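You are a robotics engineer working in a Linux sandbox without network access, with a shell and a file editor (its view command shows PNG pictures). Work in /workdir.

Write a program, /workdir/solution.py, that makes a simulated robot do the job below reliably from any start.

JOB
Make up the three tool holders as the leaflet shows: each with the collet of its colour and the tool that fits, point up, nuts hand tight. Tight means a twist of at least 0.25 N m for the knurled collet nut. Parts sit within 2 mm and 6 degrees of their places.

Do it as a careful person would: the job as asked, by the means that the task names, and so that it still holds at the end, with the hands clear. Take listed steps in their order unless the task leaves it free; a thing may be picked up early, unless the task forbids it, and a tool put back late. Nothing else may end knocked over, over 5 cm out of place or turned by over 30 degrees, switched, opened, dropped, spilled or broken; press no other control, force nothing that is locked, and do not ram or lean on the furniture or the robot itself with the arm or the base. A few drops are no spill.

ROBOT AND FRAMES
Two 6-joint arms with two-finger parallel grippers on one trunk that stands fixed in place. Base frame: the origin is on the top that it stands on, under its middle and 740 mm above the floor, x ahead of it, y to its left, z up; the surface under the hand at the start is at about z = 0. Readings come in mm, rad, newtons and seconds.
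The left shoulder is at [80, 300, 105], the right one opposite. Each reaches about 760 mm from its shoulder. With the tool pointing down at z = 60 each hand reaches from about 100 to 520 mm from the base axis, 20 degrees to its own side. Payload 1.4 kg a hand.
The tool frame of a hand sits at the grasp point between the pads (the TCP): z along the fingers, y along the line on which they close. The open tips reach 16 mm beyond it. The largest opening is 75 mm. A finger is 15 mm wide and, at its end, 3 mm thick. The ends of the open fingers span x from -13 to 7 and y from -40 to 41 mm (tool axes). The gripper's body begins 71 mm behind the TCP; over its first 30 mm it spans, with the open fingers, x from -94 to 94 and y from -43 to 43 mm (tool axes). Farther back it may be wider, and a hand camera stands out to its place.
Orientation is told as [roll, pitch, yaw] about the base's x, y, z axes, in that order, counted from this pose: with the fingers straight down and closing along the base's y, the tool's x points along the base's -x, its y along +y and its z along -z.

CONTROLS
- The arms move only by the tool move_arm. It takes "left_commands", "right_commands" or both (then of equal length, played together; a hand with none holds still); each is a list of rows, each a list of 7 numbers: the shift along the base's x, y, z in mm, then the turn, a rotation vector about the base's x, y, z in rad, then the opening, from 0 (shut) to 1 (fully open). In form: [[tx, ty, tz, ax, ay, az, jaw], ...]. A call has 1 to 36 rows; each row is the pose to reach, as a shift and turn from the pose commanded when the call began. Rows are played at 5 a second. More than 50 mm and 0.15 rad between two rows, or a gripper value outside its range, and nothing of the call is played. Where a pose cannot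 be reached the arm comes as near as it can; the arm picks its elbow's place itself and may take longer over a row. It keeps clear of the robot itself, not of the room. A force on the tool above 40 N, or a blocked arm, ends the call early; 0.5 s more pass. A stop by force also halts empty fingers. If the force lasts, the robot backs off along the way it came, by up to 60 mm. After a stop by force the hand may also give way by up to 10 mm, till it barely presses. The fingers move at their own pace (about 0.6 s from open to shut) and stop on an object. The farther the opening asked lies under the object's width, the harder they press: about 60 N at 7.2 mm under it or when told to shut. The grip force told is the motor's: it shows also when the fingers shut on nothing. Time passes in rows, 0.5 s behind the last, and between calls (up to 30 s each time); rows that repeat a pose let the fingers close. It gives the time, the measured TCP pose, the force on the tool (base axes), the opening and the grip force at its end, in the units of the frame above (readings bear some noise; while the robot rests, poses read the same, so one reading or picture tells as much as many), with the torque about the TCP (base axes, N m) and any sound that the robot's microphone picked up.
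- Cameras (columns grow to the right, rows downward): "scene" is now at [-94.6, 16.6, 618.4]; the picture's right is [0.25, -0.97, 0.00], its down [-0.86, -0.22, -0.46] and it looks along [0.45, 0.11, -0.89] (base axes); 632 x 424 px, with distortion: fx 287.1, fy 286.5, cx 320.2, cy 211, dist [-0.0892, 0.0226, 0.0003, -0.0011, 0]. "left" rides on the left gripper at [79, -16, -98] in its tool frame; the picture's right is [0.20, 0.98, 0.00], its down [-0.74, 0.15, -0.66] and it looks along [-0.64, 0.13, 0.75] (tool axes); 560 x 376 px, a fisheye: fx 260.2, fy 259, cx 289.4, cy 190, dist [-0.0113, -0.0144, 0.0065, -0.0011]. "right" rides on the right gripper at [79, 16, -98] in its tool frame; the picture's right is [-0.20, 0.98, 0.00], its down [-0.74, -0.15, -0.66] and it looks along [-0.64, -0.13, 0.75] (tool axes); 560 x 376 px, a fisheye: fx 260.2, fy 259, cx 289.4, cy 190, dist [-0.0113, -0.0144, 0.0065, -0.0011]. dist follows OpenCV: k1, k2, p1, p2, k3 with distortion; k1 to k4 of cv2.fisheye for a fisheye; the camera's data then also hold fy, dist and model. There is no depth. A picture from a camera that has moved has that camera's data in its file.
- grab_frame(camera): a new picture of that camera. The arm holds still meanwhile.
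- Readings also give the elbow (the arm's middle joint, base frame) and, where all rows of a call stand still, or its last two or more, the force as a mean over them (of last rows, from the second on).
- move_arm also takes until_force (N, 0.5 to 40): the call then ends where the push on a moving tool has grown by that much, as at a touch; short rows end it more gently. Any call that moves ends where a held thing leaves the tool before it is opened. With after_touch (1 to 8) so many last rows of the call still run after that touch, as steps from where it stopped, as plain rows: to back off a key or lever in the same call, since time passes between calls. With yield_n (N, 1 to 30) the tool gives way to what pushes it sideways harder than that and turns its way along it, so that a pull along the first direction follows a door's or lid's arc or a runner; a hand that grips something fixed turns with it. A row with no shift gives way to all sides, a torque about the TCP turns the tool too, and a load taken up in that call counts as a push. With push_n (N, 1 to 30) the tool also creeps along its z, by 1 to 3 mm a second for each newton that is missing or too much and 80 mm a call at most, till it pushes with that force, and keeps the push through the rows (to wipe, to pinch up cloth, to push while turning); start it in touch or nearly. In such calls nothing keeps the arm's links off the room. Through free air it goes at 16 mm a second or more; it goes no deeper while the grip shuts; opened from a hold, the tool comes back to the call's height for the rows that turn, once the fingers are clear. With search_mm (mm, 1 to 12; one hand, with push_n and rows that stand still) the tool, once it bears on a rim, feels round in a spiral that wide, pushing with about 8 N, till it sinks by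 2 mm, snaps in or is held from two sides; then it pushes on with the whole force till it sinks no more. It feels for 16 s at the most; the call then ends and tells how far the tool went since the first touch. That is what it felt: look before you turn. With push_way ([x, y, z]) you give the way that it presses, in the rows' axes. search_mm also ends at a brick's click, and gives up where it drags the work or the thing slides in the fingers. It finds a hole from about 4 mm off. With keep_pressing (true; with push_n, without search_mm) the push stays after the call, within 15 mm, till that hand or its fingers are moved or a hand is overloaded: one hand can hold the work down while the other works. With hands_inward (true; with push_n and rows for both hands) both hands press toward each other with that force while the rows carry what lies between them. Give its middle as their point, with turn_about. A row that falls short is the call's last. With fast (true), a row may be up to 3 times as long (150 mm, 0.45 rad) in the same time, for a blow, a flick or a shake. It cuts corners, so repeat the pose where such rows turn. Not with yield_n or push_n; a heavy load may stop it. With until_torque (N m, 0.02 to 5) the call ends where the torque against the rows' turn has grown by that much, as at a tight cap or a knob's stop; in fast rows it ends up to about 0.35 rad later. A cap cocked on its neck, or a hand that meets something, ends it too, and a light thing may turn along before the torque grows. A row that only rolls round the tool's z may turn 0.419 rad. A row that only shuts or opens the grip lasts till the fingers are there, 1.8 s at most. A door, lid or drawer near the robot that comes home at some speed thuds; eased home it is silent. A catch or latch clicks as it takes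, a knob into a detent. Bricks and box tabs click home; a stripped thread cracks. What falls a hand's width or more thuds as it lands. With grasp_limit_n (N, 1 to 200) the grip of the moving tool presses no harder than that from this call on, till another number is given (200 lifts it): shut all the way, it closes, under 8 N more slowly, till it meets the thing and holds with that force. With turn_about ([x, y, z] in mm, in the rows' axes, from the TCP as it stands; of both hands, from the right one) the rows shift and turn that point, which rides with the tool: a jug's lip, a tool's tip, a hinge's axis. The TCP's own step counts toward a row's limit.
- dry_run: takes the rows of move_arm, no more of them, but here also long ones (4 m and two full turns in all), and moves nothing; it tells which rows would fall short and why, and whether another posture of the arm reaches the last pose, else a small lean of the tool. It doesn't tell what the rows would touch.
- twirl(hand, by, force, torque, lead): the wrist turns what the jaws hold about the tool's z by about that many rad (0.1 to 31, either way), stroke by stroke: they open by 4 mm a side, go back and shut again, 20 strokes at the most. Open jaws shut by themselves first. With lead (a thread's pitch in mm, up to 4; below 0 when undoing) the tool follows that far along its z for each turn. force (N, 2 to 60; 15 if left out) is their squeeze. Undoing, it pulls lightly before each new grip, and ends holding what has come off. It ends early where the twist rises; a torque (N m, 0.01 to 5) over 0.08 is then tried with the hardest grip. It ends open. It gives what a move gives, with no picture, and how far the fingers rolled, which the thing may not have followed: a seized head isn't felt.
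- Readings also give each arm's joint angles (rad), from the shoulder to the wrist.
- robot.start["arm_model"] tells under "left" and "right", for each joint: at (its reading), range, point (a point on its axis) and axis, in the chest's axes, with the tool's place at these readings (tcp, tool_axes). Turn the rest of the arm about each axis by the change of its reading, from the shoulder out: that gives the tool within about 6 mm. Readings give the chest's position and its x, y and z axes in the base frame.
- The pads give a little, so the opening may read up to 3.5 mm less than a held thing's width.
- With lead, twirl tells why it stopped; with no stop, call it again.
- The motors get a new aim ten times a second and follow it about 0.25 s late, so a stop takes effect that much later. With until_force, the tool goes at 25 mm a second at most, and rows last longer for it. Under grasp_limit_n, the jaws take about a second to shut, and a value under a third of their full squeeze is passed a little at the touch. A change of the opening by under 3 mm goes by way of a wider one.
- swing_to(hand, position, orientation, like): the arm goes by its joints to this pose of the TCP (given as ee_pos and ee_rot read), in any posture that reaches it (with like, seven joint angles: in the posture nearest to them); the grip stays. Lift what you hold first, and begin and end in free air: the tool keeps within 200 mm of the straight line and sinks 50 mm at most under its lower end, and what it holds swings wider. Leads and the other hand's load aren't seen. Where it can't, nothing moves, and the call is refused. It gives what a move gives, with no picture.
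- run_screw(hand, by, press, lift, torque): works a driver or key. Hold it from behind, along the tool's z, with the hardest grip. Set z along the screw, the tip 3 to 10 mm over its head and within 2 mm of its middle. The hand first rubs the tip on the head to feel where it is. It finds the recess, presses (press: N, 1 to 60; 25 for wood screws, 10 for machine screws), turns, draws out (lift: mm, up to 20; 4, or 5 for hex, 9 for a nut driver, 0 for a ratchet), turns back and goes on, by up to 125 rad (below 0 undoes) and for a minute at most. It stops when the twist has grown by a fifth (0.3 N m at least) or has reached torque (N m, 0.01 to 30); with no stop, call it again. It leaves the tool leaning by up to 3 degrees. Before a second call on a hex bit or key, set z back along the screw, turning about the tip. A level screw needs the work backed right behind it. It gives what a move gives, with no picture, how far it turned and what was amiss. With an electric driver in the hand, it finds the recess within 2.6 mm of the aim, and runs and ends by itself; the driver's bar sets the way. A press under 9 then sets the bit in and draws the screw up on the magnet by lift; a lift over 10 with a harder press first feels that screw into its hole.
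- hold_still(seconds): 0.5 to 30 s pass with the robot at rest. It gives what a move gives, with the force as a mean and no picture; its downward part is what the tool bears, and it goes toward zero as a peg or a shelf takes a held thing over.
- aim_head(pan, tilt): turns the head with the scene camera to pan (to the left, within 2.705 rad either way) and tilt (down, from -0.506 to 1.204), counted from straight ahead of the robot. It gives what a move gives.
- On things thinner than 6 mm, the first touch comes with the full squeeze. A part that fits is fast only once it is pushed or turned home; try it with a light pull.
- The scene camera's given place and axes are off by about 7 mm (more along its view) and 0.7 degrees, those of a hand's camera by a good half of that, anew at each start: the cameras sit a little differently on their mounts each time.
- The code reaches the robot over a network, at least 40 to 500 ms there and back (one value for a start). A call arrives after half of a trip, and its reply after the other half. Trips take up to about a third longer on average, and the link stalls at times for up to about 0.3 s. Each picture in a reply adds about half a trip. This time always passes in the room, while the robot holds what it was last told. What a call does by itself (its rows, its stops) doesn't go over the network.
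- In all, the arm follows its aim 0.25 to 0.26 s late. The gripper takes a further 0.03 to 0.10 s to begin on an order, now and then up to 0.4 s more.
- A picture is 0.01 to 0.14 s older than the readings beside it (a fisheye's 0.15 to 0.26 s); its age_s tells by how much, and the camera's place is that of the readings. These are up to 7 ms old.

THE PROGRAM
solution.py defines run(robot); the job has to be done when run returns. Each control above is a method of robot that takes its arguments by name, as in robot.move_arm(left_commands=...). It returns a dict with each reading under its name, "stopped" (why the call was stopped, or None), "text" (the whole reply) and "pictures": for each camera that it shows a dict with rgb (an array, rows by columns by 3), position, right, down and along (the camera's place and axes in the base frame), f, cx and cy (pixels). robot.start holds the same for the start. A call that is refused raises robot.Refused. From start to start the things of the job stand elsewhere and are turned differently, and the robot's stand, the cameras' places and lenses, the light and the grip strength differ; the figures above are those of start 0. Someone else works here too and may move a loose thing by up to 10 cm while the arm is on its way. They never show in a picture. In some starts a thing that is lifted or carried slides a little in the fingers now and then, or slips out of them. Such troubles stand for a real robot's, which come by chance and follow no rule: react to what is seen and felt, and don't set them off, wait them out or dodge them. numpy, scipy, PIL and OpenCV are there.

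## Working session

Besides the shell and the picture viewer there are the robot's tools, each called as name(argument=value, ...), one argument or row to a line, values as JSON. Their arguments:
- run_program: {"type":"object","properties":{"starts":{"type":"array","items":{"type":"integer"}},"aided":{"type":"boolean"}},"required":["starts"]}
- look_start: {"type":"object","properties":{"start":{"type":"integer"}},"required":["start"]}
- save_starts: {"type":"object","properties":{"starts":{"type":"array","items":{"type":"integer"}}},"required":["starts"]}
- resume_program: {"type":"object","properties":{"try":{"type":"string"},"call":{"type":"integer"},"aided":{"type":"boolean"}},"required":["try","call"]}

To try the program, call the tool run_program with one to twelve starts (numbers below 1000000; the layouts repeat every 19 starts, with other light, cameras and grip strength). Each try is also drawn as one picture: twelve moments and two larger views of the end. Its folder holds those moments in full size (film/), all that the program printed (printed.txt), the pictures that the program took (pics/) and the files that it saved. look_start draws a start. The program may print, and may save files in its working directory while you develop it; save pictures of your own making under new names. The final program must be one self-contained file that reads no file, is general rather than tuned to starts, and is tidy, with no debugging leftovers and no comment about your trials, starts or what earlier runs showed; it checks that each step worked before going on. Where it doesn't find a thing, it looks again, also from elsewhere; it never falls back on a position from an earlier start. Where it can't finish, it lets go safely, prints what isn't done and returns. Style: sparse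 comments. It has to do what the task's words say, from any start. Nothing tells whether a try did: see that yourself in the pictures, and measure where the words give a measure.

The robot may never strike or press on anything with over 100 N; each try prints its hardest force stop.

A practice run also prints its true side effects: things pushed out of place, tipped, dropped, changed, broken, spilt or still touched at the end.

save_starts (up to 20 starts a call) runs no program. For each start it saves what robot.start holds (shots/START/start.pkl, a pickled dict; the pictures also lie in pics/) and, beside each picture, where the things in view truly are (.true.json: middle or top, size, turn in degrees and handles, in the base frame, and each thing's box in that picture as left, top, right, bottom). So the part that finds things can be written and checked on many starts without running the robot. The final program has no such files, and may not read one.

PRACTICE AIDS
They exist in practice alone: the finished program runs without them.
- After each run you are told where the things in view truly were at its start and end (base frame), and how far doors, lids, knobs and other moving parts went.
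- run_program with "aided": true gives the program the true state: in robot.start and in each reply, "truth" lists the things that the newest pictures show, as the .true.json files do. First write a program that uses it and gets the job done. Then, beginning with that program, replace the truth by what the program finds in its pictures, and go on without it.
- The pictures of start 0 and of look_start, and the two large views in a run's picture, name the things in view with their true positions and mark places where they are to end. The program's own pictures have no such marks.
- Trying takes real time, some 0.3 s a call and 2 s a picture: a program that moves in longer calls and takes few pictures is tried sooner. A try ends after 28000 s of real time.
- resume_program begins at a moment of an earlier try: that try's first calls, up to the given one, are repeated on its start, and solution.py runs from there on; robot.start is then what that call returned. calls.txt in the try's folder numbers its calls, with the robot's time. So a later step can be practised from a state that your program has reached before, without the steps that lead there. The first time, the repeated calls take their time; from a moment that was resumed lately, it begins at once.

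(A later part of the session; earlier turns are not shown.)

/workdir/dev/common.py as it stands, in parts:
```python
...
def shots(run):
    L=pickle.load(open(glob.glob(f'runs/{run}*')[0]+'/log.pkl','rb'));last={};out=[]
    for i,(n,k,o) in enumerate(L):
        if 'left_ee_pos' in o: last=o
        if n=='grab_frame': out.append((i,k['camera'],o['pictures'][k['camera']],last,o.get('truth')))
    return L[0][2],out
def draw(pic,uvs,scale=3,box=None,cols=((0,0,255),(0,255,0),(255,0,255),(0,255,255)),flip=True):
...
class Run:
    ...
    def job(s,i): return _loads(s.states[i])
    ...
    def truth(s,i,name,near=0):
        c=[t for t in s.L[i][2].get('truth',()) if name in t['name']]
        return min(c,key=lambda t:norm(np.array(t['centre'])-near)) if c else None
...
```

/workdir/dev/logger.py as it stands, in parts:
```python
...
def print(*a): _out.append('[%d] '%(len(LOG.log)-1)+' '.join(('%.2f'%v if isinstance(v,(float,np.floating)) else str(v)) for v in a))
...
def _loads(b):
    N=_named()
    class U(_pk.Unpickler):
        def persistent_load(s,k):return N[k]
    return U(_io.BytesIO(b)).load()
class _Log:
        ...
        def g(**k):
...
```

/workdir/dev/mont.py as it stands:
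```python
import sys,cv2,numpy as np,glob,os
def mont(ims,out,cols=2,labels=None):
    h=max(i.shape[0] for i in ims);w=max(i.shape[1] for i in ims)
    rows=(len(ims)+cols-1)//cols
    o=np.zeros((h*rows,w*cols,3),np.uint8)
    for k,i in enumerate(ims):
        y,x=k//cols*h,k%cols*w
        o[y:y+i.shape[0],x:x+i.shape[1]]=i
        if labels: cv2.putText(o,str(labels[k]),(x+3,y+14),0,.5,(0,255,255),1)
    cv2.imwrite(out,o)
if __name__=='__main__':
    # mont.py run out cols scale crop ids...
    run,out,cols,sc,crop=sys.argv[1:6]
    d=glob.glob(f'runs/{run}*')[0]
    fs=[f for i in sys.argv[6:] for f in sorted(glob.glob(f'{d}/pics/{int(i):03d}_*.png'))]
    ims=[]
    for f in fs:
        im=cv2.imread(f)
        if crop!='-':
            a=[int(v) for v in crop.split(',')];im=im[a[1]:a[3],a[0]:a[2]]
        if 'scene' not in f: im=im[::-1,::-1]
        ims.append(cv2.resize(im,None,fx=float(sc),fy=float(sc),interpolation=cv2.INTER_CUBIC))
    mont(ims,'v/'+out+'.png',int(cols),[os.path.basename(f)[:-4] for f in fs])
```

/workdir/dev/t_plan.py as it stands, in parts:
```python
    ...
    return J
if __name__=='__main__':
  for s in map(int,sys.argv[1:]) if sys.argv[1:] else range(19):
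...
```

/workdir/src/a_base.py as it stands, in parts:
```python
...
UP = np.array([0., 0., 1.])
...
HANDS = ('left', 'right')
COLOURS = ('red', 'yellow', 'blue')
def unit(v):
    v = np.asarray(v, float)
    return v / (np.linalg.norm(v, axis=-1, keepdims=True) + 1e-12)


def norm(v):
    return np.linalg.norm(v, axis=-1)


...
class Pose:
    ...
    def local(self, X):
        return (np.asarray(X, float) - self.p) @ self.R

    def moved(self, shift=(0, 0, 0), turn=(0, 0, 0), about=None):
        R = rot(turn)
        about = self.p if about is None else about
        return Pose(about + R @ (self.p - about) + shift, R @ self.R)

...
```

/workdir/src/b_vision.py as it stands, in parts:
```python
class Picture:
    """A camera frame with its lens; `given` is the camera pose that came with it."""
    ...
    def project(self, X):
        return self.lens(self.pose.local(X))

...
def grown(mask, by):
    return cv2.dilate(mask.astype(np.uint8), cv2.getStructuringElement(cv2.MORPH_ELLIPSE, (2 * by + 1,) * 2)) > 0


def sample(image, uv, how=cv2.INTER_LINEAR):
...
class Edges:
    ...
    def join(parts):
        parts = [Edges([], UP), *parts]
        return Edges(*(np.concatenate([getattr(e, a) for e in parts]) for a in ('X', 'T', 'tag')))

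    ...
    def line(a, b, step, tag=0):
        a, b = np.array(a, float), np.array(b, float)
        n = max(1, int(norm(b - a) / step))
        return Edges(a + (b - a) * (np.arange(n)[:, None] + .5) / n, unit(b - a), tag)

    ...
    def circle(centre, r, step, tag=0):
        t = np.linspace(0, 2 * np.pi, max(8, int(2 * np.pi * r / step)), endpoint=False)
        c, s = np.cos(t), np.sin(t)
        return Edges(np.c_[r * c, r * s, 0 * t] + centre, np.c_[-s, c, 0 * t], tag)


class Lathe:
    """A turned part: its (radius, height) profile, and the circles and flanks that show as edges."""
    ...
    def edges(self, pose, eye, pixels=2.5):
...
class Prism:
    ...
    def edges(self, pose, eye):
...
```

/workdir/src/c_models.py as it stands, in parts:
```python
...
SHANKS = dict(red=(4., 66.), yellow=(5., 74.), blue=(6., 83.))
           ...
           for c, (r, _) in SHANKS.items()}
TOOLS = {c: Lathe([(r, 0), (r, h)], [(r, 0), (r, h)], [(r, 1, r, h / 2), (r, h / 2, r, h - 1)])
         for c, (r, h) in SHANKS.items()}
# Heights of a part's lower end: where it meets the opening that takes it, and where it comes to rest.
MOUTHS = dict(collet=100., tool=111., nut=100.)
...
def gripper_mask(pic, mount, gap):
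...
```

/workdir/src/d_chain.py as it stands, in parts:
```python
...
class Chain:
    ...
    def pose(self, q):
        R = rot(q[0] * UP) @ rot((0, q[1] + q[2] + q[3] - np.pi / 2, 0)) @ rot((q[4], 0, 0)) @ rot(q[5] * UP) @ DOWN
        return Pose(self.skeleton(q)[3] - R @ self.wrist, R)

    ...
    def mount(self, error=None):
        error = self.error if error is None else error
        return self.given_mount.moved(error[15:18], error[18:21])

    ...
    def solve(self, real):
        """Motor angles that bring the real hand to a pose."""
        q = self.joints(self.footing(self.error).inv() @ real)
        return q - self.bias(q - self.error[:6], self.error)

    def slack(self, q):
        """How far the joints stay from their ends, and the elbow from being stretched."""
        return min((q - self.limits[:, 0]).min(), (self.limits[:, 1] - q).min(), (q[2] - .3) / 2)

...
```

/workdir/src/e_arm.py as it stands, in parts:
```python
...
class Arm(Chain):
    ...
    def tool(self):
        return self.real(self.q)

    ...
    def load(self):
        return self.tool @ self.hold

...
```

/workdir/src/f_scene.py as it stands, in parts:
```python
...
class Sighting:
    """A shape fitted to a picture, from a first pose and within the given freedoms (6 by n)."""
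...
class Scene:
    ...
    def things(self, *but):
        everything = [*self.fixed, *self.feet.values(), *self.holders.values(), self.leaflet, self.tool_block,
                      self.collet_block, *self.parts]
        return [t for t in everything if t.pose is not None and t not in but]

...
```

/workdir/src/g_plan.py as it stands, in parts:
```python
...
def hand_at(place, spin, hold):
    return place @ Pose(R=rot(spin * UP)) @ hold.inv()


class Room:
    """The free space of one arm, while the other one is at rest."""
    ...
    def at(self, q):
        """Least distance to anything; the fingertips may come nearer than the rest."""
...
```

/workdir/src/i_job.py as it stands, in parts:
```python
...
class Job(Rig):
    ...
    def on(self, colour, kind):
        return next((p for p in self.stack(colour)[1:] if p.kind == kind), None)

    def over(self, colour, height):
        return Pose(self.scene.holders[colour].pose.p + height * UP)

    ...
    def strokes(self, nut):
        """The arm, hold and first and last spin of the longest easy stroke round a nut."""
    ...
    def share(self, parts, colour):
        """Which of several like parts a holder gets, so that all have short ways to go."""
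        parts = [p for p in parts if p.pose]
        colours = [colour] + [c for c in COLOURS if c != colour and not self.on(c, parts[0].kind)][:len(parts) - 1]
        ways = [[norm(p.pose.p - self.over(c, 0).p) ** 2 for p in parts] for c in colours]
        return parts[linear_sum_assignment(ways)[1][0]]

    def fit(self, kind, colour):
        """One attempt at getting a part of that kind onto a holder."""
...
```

```bash
cd /workdir && grep -v -E '^\[[0-9]+\] (look|glance)' runs/011_start0/log.txt | awk -F'[][]' '$2>=1495' | grep -v "  twist" | cut -c1-190 | head -70; grep -v -E '^\[[0-9]+\] (look|glance)' runs/011_start9/log.txt | awk -F'[][]' '$2>=260' | grep -v "  twist" | cut -c1-190 | head -50
```

```text
[1495] check tool for the blue holder 0.51 [ 0.06 -0.09 -0.36] err [ 0.1 -0.1 -0.9] true [310, 0, 119] tilt 0
[1496] PLAN nut 0.33 left 0.20 -0.84 [433.22  78.35   0.01] None
[1502] measure nut 0.71 [-0.31 -0.24  0.16] err [-1.  -0.  -0.1] true [424, 83, 11] tilt 0
[1508] measure nut 0.73 [-0.5  -0.16  0.18] err [-0.5 -0.2  0. ] true [423, 83, 11] tilt 0
[1511] regard 0.68 0.69 [ 0.02  0.02 -0.03] [-0.07 -0.01 -0.09] 0.63  err [-0.7  0.5  0.8] true [311, 101, 166] tilt 1
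[1515] regard 0.66 0.67 [ 0.03 -0.   -0.01] [-0.07 -0.02 -0.02] 0.48  err [-0.8  0.4 -0. ] true [310, 99, 114] tilt 0
[1516] sank (0, 0) [-0.71  1.02 95.15] [-0.1 -0.9  2.8]
[1517] regard 0.65 0.66 [-0.04 -0.03 -0.06] [ 0.04 -0.02 -0.24] 0.28  err [-0.5  0.3  0.2] true [310, 100, 106] tilt 0
[1521] check nut 0.62 [-0.04  0.03 -0.27] err [-0.   0.  -0.3] true [310, 100, 106] tilt 0
[1521] strokes left 0.20 0.67 -2.13
[1523] check nut 0.67 [ 0.1  -0.07 -0.5 ] err [ 0.1 -0.1 -0.5] true [310, 100, 106] tilt 0
[1528] stroke 2.79 False [0.7 0.8 0.5] [0.21 0.57 0.09] [ 1.43 -0.61 94.42]
[1533] stroke 5.58 False [0.3 0.6 1.4] [0.41 0.41 0.09] [ 1.86 -0.45 93.32]
[1538]   > stopped in row 3 (left hand): the torque grew by the amount asked; the commanded pose is now the measured one
[1538] stroke 5.60 True [0.8 0.  1.4] [ 0.36  0.34 -0.02] [ 0.31 -1.83 92.27]
[1641] stroke 8.37 False [0.6 0.4 0.6] [0.38 0.61 0.04] [ 1.17 -1.33 94.3 ]
[1646] stroke 11.15 False [ 3.8 -0.3  3.3] [0.23 0.73 0.1 ] [ 1.72 -0.6  92.41]
[1651] stroke 13.93 False [1.1 0.3 1.8] [0.17 0.55 0.07] [ 2.34  0.3  92.92]
[1656]   > stopped in row 3 (left hand): the torque grew by the amount asked; the commanded pose is now the measured one
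[1656] stroke 14.00 True [ 0.3 -0.4  0.4] [ 0.42  0.33 -0.02] [-0.21 -1.77 91.66]
[1757] stroke 16.78 False [2.5 0.7 1.7] [0.22 0.78 0.08] [ 1.85 -0.26 90.2 ]
[1762]   > stopped in row 3 (left hand): the torque grew by the amount asked; the commanded pose is now the measured one
[1762] stroke 16.80 True [ 1.4 -1.1  0. ] [ 0.49  0.46 -0.06] [ 0.99 -1.21 90.49]
[1865]   > stopped in row 7 (left hand): the torque grew by the amount asked; the commanded pose is now the measured one
[1865] stroke 17.22 True [ 1.  -1.2 -0.8] [0.55 0.14 0.19] [-3.04 -2.43 91.71]
[1872] check nut 0.67 [ 0.03 -0.06 -0.49] err [ 0.  -0.1 -0.5] true [310, 100, 100] tilt 0
[1873] PLAN nut 0.35 right 0.35 1.05 [212.76 -60.7   -0.04] None
[1883] measure nut 0.80 [ 0.09 -0.24  0.41] err [-0.3 -0.1  0.4] true [205, -57, 11] tilt 0
[1888] measure nut 0.81 [-0.85 -0.17  0.08] err [-0.1 -0.2  0.5] true [204, -57, 11] tilt 0
[1891] regard 0.80 0.80 [-0.01 -0.02  0.01] [-0.07 -0.    0.04] 0.01  err [-1.3 -0.7  0.7] true [304, -3, 182] tilt 1
[1903] regard 0.76 0.76 [-0.01  0.   -0.02] [-0.05  0.   -0.05] 0.16  err [-1.7 -1.9 -0. ] true [313, 0, 114] tilt 0
[1906] regard 0.78 0.78 [ 0.03 -0.   -0.02] [ 0.15 -0.01 -0.14] 0.11  err [-1.  -0.6  0.5] true [313, 0, 114] tilt 0
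[1911] regard 0.79 0.79 [ 0.02 -0.   -0.01] [ 0.13 -0.01 -0.1 ] 0.07  err [-0.6 -0.2  0.4] true [310, 0, 114] tilt 0
[1912] sank (0, 0) [  0.88   2.55 100.44] [-0.1  0.3  7.7]
[1913] regard 0.79 0.79 [ 0.03  0.01 -0.01] [ 0.14 -0.   -0.12] 0.09  err [-0.9 -0.2  0.6] true [312, 2, 111] tilt 1
[1916] regard 0.83 0.83 [ 0.01 -0.01 -0.02] [ 0.07 -0.01 -0.07] 0.05  err [-0.6 -0.8  0. ] true [310, 1, 113] tilt 0
[1917] sank (0, 0) [-0.86  0.15 95.97] [0.9 3.2 2.4]
[1918] regard 0.80 0.80 [ 0.03 -0.02  0.  ] [-0.04 -0.   -0.02] 0.30  err [-0.7 -0.5  0.2] true [310, 0, 106] tilt 0
[1922] check nut 0.77 [-0.03  0.03 -0.14] err [-0.   0.  -0.1] true [310, 0, 106] tilt 0
[1922] strokes left 0.00 0.46 -2.34
[1923] TROUBLE nut blue there is no free way for the arm
[1923] strokes left 0.00 0.46 -2.34
[1923] TROUBLE nut blue there is no free way for the arm
[1923] strokes left 0.00 0.46 -2.34
[1923] TROUBLE nut blue there is no free way for the arm
[1923] strokes left 0.00 0.46 -2.34
[1923] TROUBLE nut blue there is no free way for the arm
[1923] strokes left 0.00 0.46 -2.34
[1923] TROUBLE nut blue there is no free way for the arm
[1923] strokes left 0.00 0.46 -2.34
[1923] TROUBLE nut blue there is no free way for the arm
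[1923] {'red': 'its tool: it does not go in', 'blue': 'its nut: there is no free way for the arm'}
[1923] wall 3278.18 cpu 105.29 {'aim_head': (1, 2), 'move_arm': (1637, 2682), 'grab_frame': (285, 489)}
[260] check tool for the blue holder 0.42 [ 0.01 -0.04 -0.42] err [ 0.  -0.  -0.9] true [260, -200, 119] tilt 0
[261] PLAN nut 0.28 right 0.35 0.63 [ 409.03 -210.95    0.25] None
[266] measure nut 0.73 [-1.    0.59 -0.38] err [-0.5  0.5 -0.5] true [394, -207, 11] tilt 0
[269] measure nut 0.77 [0.24 0.63 0.76] err [-0.3  1.1  0.2] true [394, -207, 11] tilt 0
[272] regard 0.71 0.72 [ 0.01  0.03 -0.02] [-0.12  0.01 -0.1 ] 0.58  err [-0.6  0.4  0.1] true [262, -199, 185] tilt 0
[280] regard 0.72 0.75 [-0.   -0.02 -0.04] [-0.09 -0.03 -0.15] 0.57  err [-0.6 -0.4 -0.3] true [260, -199, 115] tilt 0
[281] sank (0, 0) [-0.26 -0.1  94.84] [0.8 2.1 5.1]
[282] regard 0.73 0.75 [-0.02 -0.02 -0.06] [-0.09 -0.02 -0.16] 0.55  err [-0.2 -0.1 -0.2] true [260, -200, 106] tilt 0
[286] check nut 0.68 [ 0.14  0.01 -0.32] err [ 0.1  0.  -0.3] true [260, -200, 106] tilt 0
[286] strokes right 0.20 1.82 -0.98
[288] check nut 0.73 [ 0.    0.17 -0.95] err [ 0.   0.2 -0.9] true [260, -200, 106] tilt 0
[293] stroke 2.80 False [2.7 0.8 1.3] [0.01 0.1  0.05] [ 1.21  1.28 93.14]
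[298] stroke 5.60 False [1.4 0.8 0.7] [-0.04 -0.26  0.03] [ 0.85  1.23 92.86]
[303] stroke 8.38 False [ 1.2 -0.5  2.3] [ 0.2  -0.15  0.05] [ 1.3   1.25 92.38]
[308] stroke 11.18 False [2.9 0.2 1.6] [0.19 0.17 0.08] [ 1.22  1.27 91.45]
[313] stroke 13.99 False [4.5 1.8 3.2] [-0.31  0.46  0.11] [ 1.49  1.2  90.81]
[319] stroke 16.80 False [5.4 1.5 5.3] [-0.52  0.64  0.11] [ 2.15 -0.22 91.04]
[324] stroke 19.61 False [5.  2.2 4.9] [-0.57  0.37  0.09] [ 1.49  0.92 90.31]
[329] stroke 22.42 False [3.7 1.5 3.6] [-0.39  0.3   0.06] [ 1.65  0.16 88.44]
[334] stroke 25.22 False [3.9 1.1 3.5] [-0.16  0.47  0.1 ] [ 1.04  1.4  87.91]
[339]   > stopped in row 8 (right hand): the torque grew by the amount asked; the commanded pose is now the measured one
[339] stroke 25.80 True [1.5 1.3 1.6] [ 0.   -0.02 -0.06] [ 0.38 -0.81 87.57]
[348] check nut 0.70 [ 0.06  0.19 -0.92] err [ 0.1  0.2 -0.9] true [260, -200, 100] tilt 0
[349] {'red': 'its tool: it is not where it was', 'yellow': 'its tool: out of reach'}
[349] wall 735.81 cpu 72.06 {'aim_head': (1, 2), 'move_arm': (256, 527), 'grab_frame': (92, 134)}
```

```bash
cd /workdir && python3 - <<'E'
exec(open('/workdir/dev/common.py').read())
R=Run('011_start8')
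for i in range(448,459):
    n,k,o=R.L[i]
    if n=='move_arm':print(i,len(k['right_commands']),k['right_commands'][-1][-1],{a:b for a,b in k.items() if 'comm' not in a},o['t'],o['right_finger_gap'],o['right_gripper_force'],o['right_wrist_force'],o['right_ft_torque'],o['right_ee_rot'],o['stopped'])
R=Run('011_start0');J=R.job(1922);S=J.scene;arm=J.arms[0];o=J.arms[1]
nut=J.on('blue','nut');arm,hold,first,last=J.strokes(nut)
middle=hand_at(nut.pose,(first+last)/2,hold)
room=Room(S,arm,nut.width+14)
for rise, back in ((45, 30), (20, 40), (0, 45), (0, 20)):
    q=arm.solve(middle.moved(rise * UP - back * middle.z));print(q,arm.slack(q),room.at(q))
print(arm.q,room.at(arm.q),arm.limits)
E
```

```text
448 1 0.7413333333333334 {} 562.8 54.8 0.1 [-1.6, -1.7, -1.1] [0.0, -0.04, 0.0] [0.037, -0.04, 2.431] None
449 2 0.0 {} 564.5 40.8 49.3 [-2.0, -1.7, -0.5] [0.06, -0.08, -0.07] [0.042, -0.042, 2.433] None
450 27 0.0 {'until_torque': 0.45} 571.2 40.7 48.4 [2.2, 1.0, 1.7] [0.26, -0.07, 0.03] [-0.014, 0.052, -0.351] None
451 2 0.7413333333333334 {} 572.2 55.9 0.1 [-0.7, 0.0, 0.1] [0.0, -0.04, -0.04] [-0.014, 0.054, -0.347] None
452 27 0.7413333333333334 {} 578.1 55.9 0.0 [3.5, 3.1, 1.4] [0.01, 0.05, -0.04] [0.037, -0.045, 2.429] None
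453 1 0.7413333333333334 {} 579.0 55.9 0.0 [0.2, 0.3, -0.2] [-0.01, 0.06, -0.01] [0.04, -0.043, 2.428] None
454 2 0.0 {} 580.1 41.5 50.3 [3.0, 1.9, 0.4] [-0.07, 0.25, -0.03] [0.035, -0.042, 2.428] None
455 27 0.0 {'until_torque': 0.45} 586.2 0.1 26.0 [-2.5, -2.1, -1.1] [-0.01, -0.05, -0.05] [0.021, -0.089, 0.366] stopped in row 22 (right hand): the held thing left the tool; the commanded pose is now the measured one
456 2 0.7413333333333334 {} 587.6 55.7 0.0 [0.1, -1.3, 0.8] [-0.01, -0.04, 0.04] [0.021, -0.077, 0.367] None
457 9 0.7413333333333334 {} 589.9 55.7 0.0 [2.4, 1.3, -0.3] [-0.01, 0.0, -0.04] [0.056, 0.047, 1.031] None
458 4 0.7413333333333334 {} 591.3 55.7 0.0 [-1.6, -2.5, -1.6] [0.01, 0.0, 0.02] [0.06, 0.064, 1.047] None
[-0.88  0.89  0.    0.66 -0.03 -0.03] -0.4516258773729942 24.384150400659834
[-0.88  0.79  0.26  0.5  -0.03 -0.03] -0.2974226154623375 21.696385249185575
[-0.88  0.72  0.46  0.38 -0.03 -0.03] -0.17285890766306544 21.696478297989785
[-0.88  0.66  0.66  0.23 -0.03 -0.03] -0.027708764552011933 7.395892661935786
[ 1.57 -0.38  1.5  -0.14 -0.05 -0.04] 60 [[-3.02  2.58]
 [-1.54  2.06]
 [-0.21  2.81]
 [-2.87  0.21]
 [-1.54  1.54]
 [-2.06  2.06]]
```

```bash
cd /workdir && python3 - <<'E'
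exec(open('/workdir/dev/common.py').read())
R=Run('011_start8')
for i in range(452,459):
    n,k,o=R.L[i];print(i,o['right_ee_pos'],R.job(i).arms[1].tool.p,R.job(i).over('yellow',0).p,o['text'][-200:].split('\n')[-1])
print([l for l in R.L[455][2]['text'].split('\n') if 'left_' not in l])
E
ls runs/011_start8/film; grep -l "left the tool" runs/*/log.txt runs/*/printed.txt; grep -h "left the tool\|heard" runs/*/log.txt | head -20
```

```text
452 [313.4, -108.9, 104.6] [309.25 -95.45 109.23] [306.15 -94.21   0.  ] head pan, tilt: [-0.002, 1.051]
453 [312.2, -110.3, 103.5] [308.08 -96.85 108.11] [306.15 -94.21   0.  ] head pan, tilt: [-0.002, 1.051]
454 [312.7, -109.4, 103.4] [308.56 -95.95 108.06] [306.15 -94.21   0.  ] head pan, tilt: [-0.002, 1.051]
455 [338.4, -96.2, 103.8] [334.48 -85.03 106.93] [306.15 -94.21   0.  ] stopped in row 22 (right hand): the held thing left the tool; the commanded pose is now the measured one
456 [335.2, -97.0, 104.0] [331.3  -85.82 106.99] [306.15 -94.21   0.  ] head pan, tilt: [-0.002, 1.051]
457 [304.2, -108.4, 106.2] [300.53 -96.24 108.06] [306.15 -94.21   0.  ] head pan, tilt: [-0.002, 1.051]
458 [301.4, -108.2, 132.4] [297.37 -95.75 134.06] [306.15 -94.21   0.  ] head pan, tilt: [-0.002, 1.051]
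['t: 586.2', 'right_ee_pos: [338.4, -96.2, 103.8]', 'right_ee_rot: [0.021, -0.089, 0.366]', 'right_wrist_force: [-2.5, -2.1, -1.1]', 'right_ft_torque: [-0.01, -0.05, -0.05]', 'right_finger_gap: 0.1', 'right_gripper_force: 26.0', 'right_joint angles: [0.602, 0.361, 0.0, 1.471, 1.218, 1.571, 0.236]', 'right_elbow: [152.7, -235.7, 350.5]', "right joints allow a turn about the tool's z of: [1.745, -2.443]", 'chest position: [0.0, -0.0, 105.1]', 'chest axes: [[1.0, 0.0, 0.0], [0.0, 1.0, 0.0], [0.0, 0.0, 1.0]]', 'head pan, tilt: [-0.002, 1.051]', 'stopped in row 22 (right hand): the held thing left the tool; the commanded pose is now the measured one']
00_0s.png
01_44s.png
02_84s.png
03_117s.png
04_166s.png
05_212s.png
06_307s.png
07_402s.png
08_501s.png
09_593s.png
10_723s.png
11_840s.png
runs/011_start8/log.txt
[1465]   > heard: thud
[455]   > stopped in row 22 (right hand): the held thing left the tool; the commanded pose is now the measured one
[458] TROUBLE nut yellow stopped in row 22 (right hand): the held thing left the tool; the commanded pose is now the measured one
```

```bash
cd /workdir && cat > dev/t4.py <<'E'
exec(open('/workdir/dev/common.py').read())
rows={c:[] for c in COLOURS};gaps={}
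for run,c,lo,hi in (('011_start13','red',168,330),('011_start8','yellow',293,395),('011_start8','blue',375,490),('011_start9','blue',260,272),('011_start0','blue',1495,1524)):
    R=Run(run);seen=[]
    for i in range(lo,hi):
        n,k,o=R.L[i]
        if n!='grab_frame' or k['camera']=='scene':continue
        pic,J,a=R.pic(i);pose=J.over(c,77);r,h=SHANKS[c];e=pose.local(pic.pose.p)
        if norm(e)>230 or any(norm(e-s)<15 for s in seen):continue
        seen.append(e)
        f=unit(e*(1,1,0));s=np.cross(UP,f)
        zz,tt=np.meshgrid(np.arange(92,25,-.1),np.arange(-9,9,.1),indexing='ij')
        X=zz[...,None]*UP+tt[...,None]*s
        im=sample(255*(pic.rgb/255)**.6,pic.project(pose(X)),cv2.INTER_CUBIC).clip(0,255)[...,::-1].astype(np.uint8).copy()
        for z in range(30,90,10):cv2.line(im,(0,920-10*z),(12,920-10*z),(0,0,255))
        cv2.line(im,(20,int(920-10*h)),(160,int(920-10*h)),(0,255,0))
        for t in(-r,r):
            for z in range(0,90,2):cv2.circle(im,(int(90+10*t),920-10*z),1,(0,0,255))
        rows[c].append((im,f'{run[9:]} {i} {np.degrees(np.arctan2(e[2]-h,norm(e[:2]))):.0f}'))
A=sum(rows.values(),[])
mont([a[0] for a in A],'v/m.png',10,[a[1] for a in A])
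for run in ('011_start0','011_start13','011_start8','011_start9'):
    R=Run(run);g={}
    for i in sorted(R.states)[::3]:
        for a in R.job(i).arms:
            if a.held:g.setdefault(a.held.name,[]).append(a.gap)
    print(run,{k[:16]:(min(v),max(v)) for k,v in g.items()})
E
python3 dev/t4.py
```

```text
011_start0 {'collet for the r': (24.9, 24.9), 'collet for the y': (24.4, 24.4), 'collet for the b': (24.2, 24.2), 'tool for the red': (6.7, 6.7), 'tool for the blu': (10.9, 10.9), 'nut': (40.3, 40.3)}
011_start13 {'collet for the r': (24.7, 24.7), 'collet for the y': (24.7, 24.7), 'collet for the b': (24.6, 24.6), 'tool for the red': (6.5, 7.1), 'tool for the yel': (8.6, 8.7), 'nut': (41.0, 41.2)}
011_start8 {'collet for the r': (24.3, 24.3), 'collet for the y': (24.7, 24.7), 'collet for the b': (24.6, 24.6), 'tool for the yel': (8.8, 8.8), 'tool for the blu': (11.1, 11.1), 'nut': (40.6, 40.9)}
011_start9 {'collet for the r': (24.3, 24.3), 'collet for the y': (24.7, 24.7), 'collet for the b': (24.6, 24.6), 'tool for the blu': (10.8, 10.8), 'nut': (41.5, 41.5)}
```

View /workdir/v/m.png

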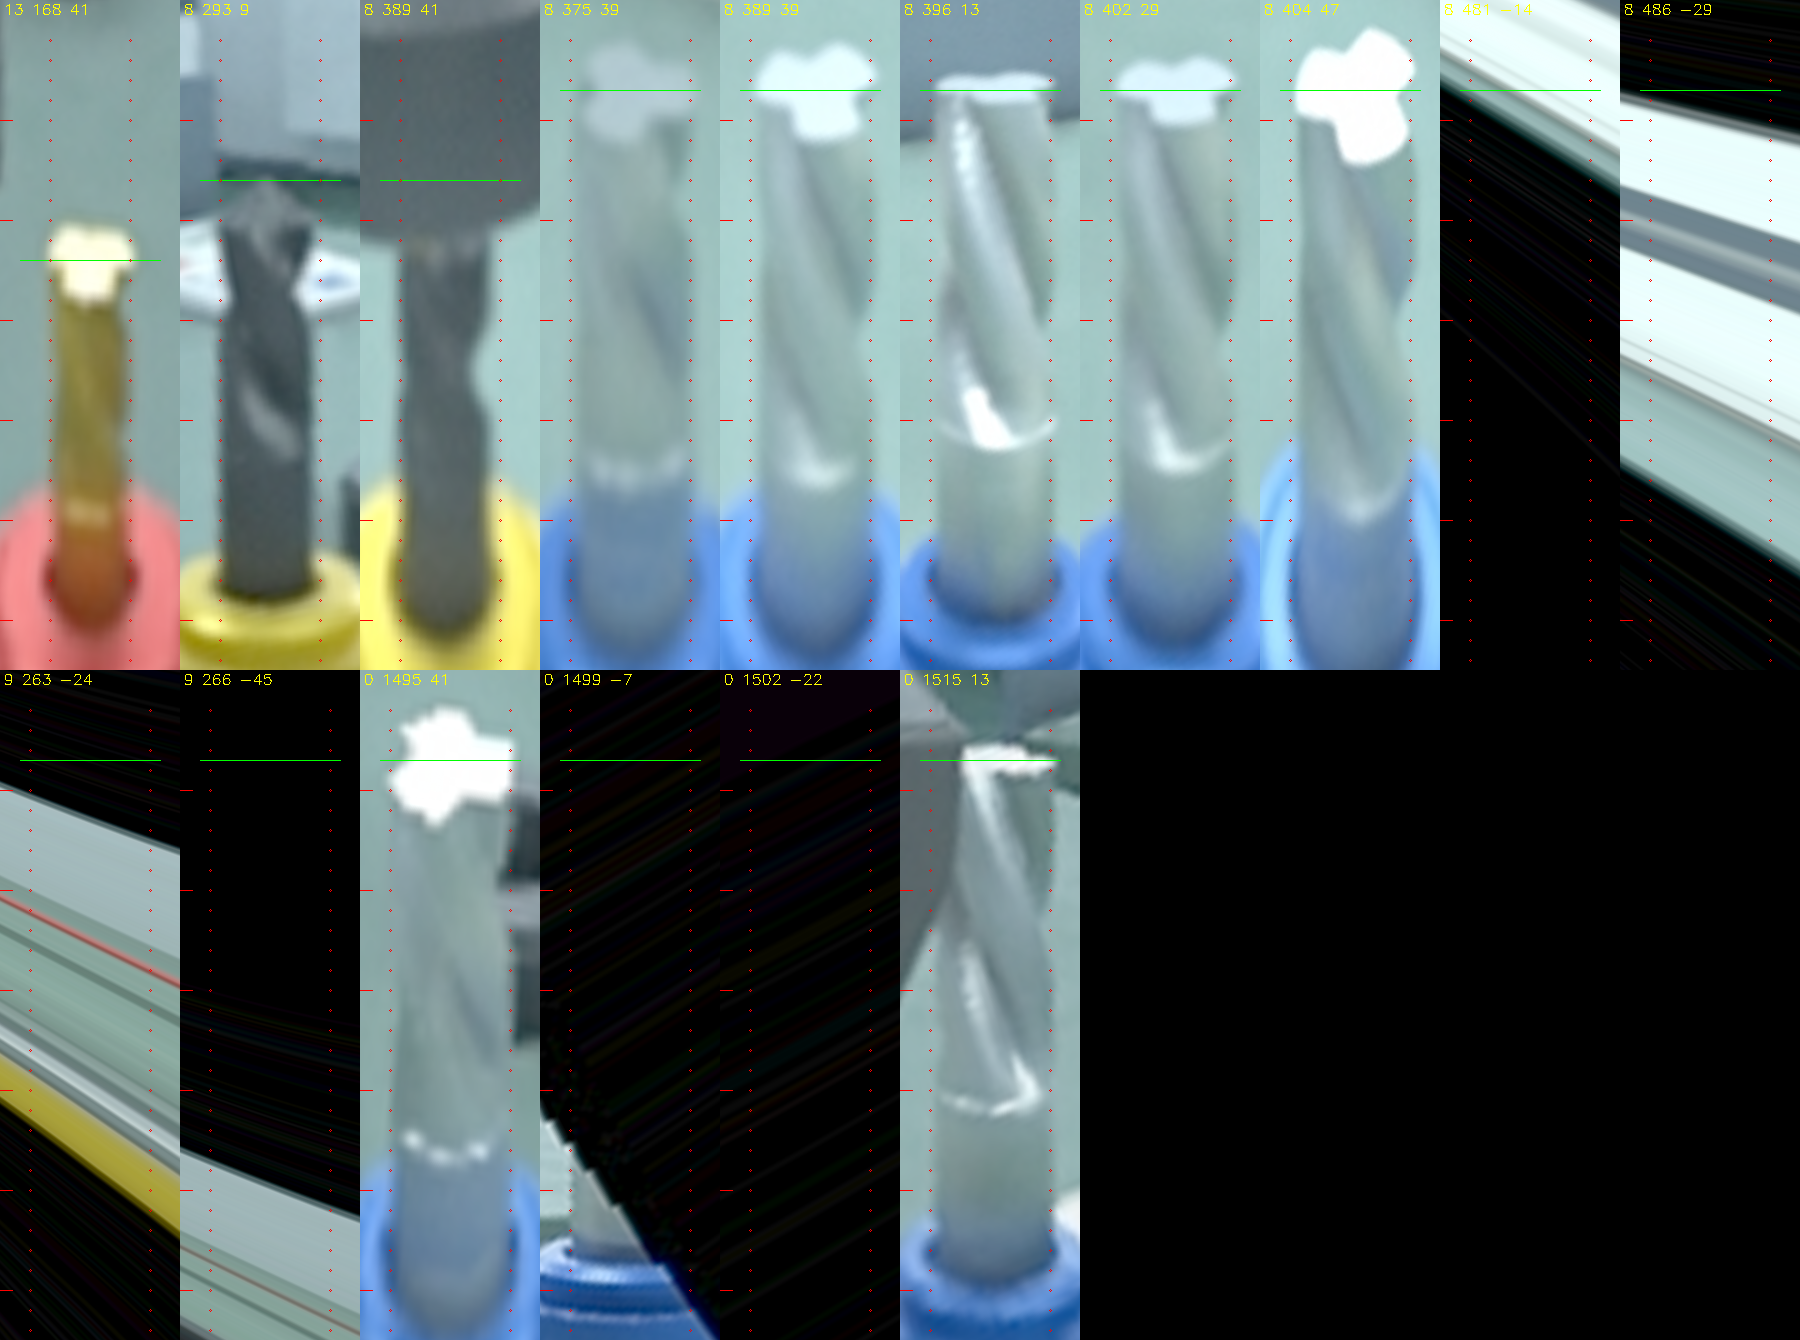

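```bash
cd /workdir && cat > /tmp/e.py <<'E'
import sys;sys.path.insert(0,'dev');from sub import *
cut('c_models.py','TOOLS = {','# Heights of',"""

def tool_shape(r, h, pointed):
    tip = (.3, h) if pointed else (r, h)
    neck = h - 4.3 if pointed else h - .3
    return Lathe([(r - .9, 0), (r, 1.3), (r, neck), tip], [(r - .9, 0), tip][:2 - pointed],
                 [(r, neck, *tip)] * pointed + [(r, 1.3, r, 12), (r, 12, r, 46), (r - .2, 46, r - .2, neck)])


TOOLS = {c: tool_shape(r - .45, h, c == 'yellow') for c, (r, h) in SHANKS.items()}
""")
E
python3 /tmp/e.py; cat > dev/t5.py <<'E'
exec(open('/workdir/dev/common.py').read())
if not os.path.exists('/tmp/held.pkl'):
    D=[]
    for run in ('011_start0','011_start13','011_start8','011_start9'):
        R=Run(run);prev=None;F=np.array([t for t in R.L[0][2]['truth'] if 'magn' in t['name']][0]['centre'])*(1,1,0)-(360,460,0)
        for i,(n,k,o) in enumerate(R.L):
            if n!='grab_frame' or k['camera']=='scene':continue
            J0=R.job(i-1);a0=J0.arms[HANDS.index(k['camera'])];key=a0.held and a0.held.name
            if key!=prev:hold=a0.hold;cnt=0
            prev=key;cnt+=1
            if key and cnt<=12:
                p=a0.held;t=R.truth(i,'nut' if p.kind=='nut' else p.colour+'-r' if p.kind=='collet' else dict(red='thin',yellow='drill',blue='thick')[p.colour],p.middle)
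                if t:D.append((run,i,o['pictures'][k['camera']],k['camera'],R.states[i],hold.p,hold.R,J0.scene.fixture(t['centre']-F),t['tilt']))
    pickle.dump(D,open('/tmp/held.pkl','wb'))
def held(kind):
    for run,i,data,c,st,p,Rm,true,tilt in pickle.load(open('/tmp/held.pkl','rb')):
        J=_loads(st);a=J.arms[HANDS.index(c)]
        if a.held.kind!=kind:continue
        pic=Picture(data);pic.pose=a.tool@a.mount();pic.free[grown(gripper_mask(pic,a.mount(),a.gap),3)]=0;a.hold=Pose(p,Rm);a.held.pose=a.load
        yield f'{run[9:]}/{i}',pic,J,a,true,tilt
if __name__=='__main__':
  ims=[];lab=[]
  for name,pic,J,arm,true,tilt in held('tool'):
    part=arm.held;load=arm.load;x,y,z=load.R.T
    free=np.array([np.r_[1.2*z,0*z],np.r_[0*y,.02*y],np.r_[.4*y,0*y],np.r_[0*x,.01*x]]).T
    S=[Sighting(pic,part.shape,load.moved(-s*z),free,J.scene.things(part),arm.tool((0,0,5))) for s in range(-6,19,3)]
    print(name,(part.middle-true).round(1),tilt,'|',' '.join('%d.%d.%d'%tuple(min(9,int(10*s.fit.share(t))) for t in (0,1,2)) for s in S),'|',S[2].fit.x.round(1),'%.2f'%S[2].score)
    if len(lab)<200 and int(name.split('/')[1])%3==0:
        s=S[2];uv=pic.project(s.pose(s.fit.edges.X));c=((uv.min(0)+uv.max(0))/2).astype(int);box=(c[0]-25,c[1]-85,c[0]+25,c[1]+85)
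        pic.rgb=255*(pic.rgb/255)**.6;ims.append(draw(pic,[uv[s.fit.hits<.4],uv[s.fit.hits>=.4]],3,box));lab.append(name)
  mont(ims,'v/m.png',13,lab)
E
python3 dev/t5.py
```

```text
Traceback (most recent call last):
  File "/workdir/dev/t5.py", line 10, in <module>
    prev=key;cnt+=1
             ^^^
NameError: name 'cnt' is not defined. Did you mean: 'int'?
```

View /workdir/v/m.png

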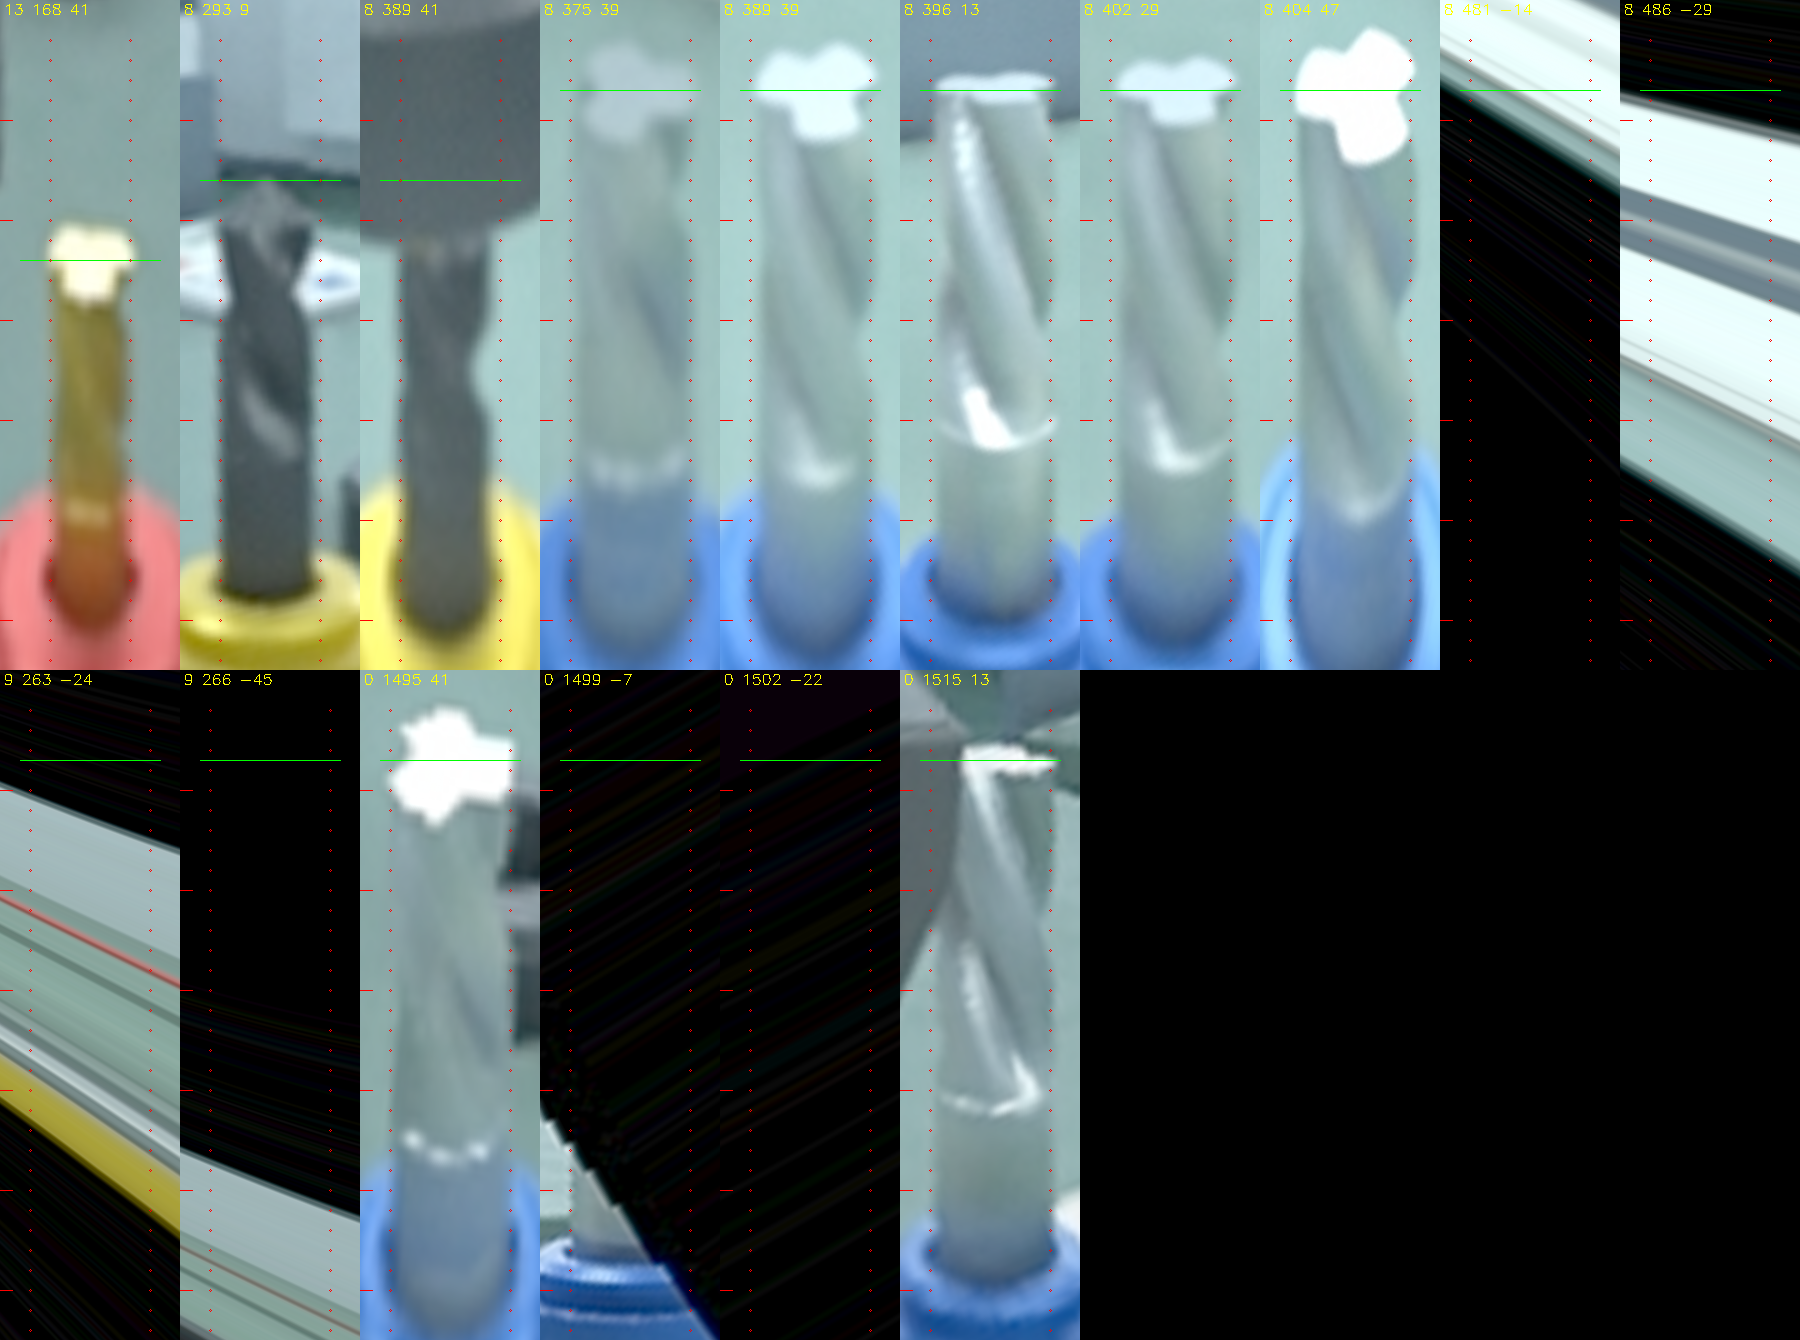

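```bash
cd /workdir && sed -i 's/R=Run(run);prev=None;F=/R=Run(run);prev=None;cnt=0;F=/' dev/t5.py && python3 dev/t5.py
```

```text
Traceback (most recent call last):
  File "/workdir/dev/t5.py", line 23, in <module>
    for name,pic,J,arm,true,tilt in held('tool'):
                                    ~~~~^^^^^^^^
  File "/workdir/dev/t5.py", line 18, in held
    if a.held.kind!=kind:continue
       ^^^^^^^^^^^
AttributeError: 'NoneType' object has no attribute 'kind'
```

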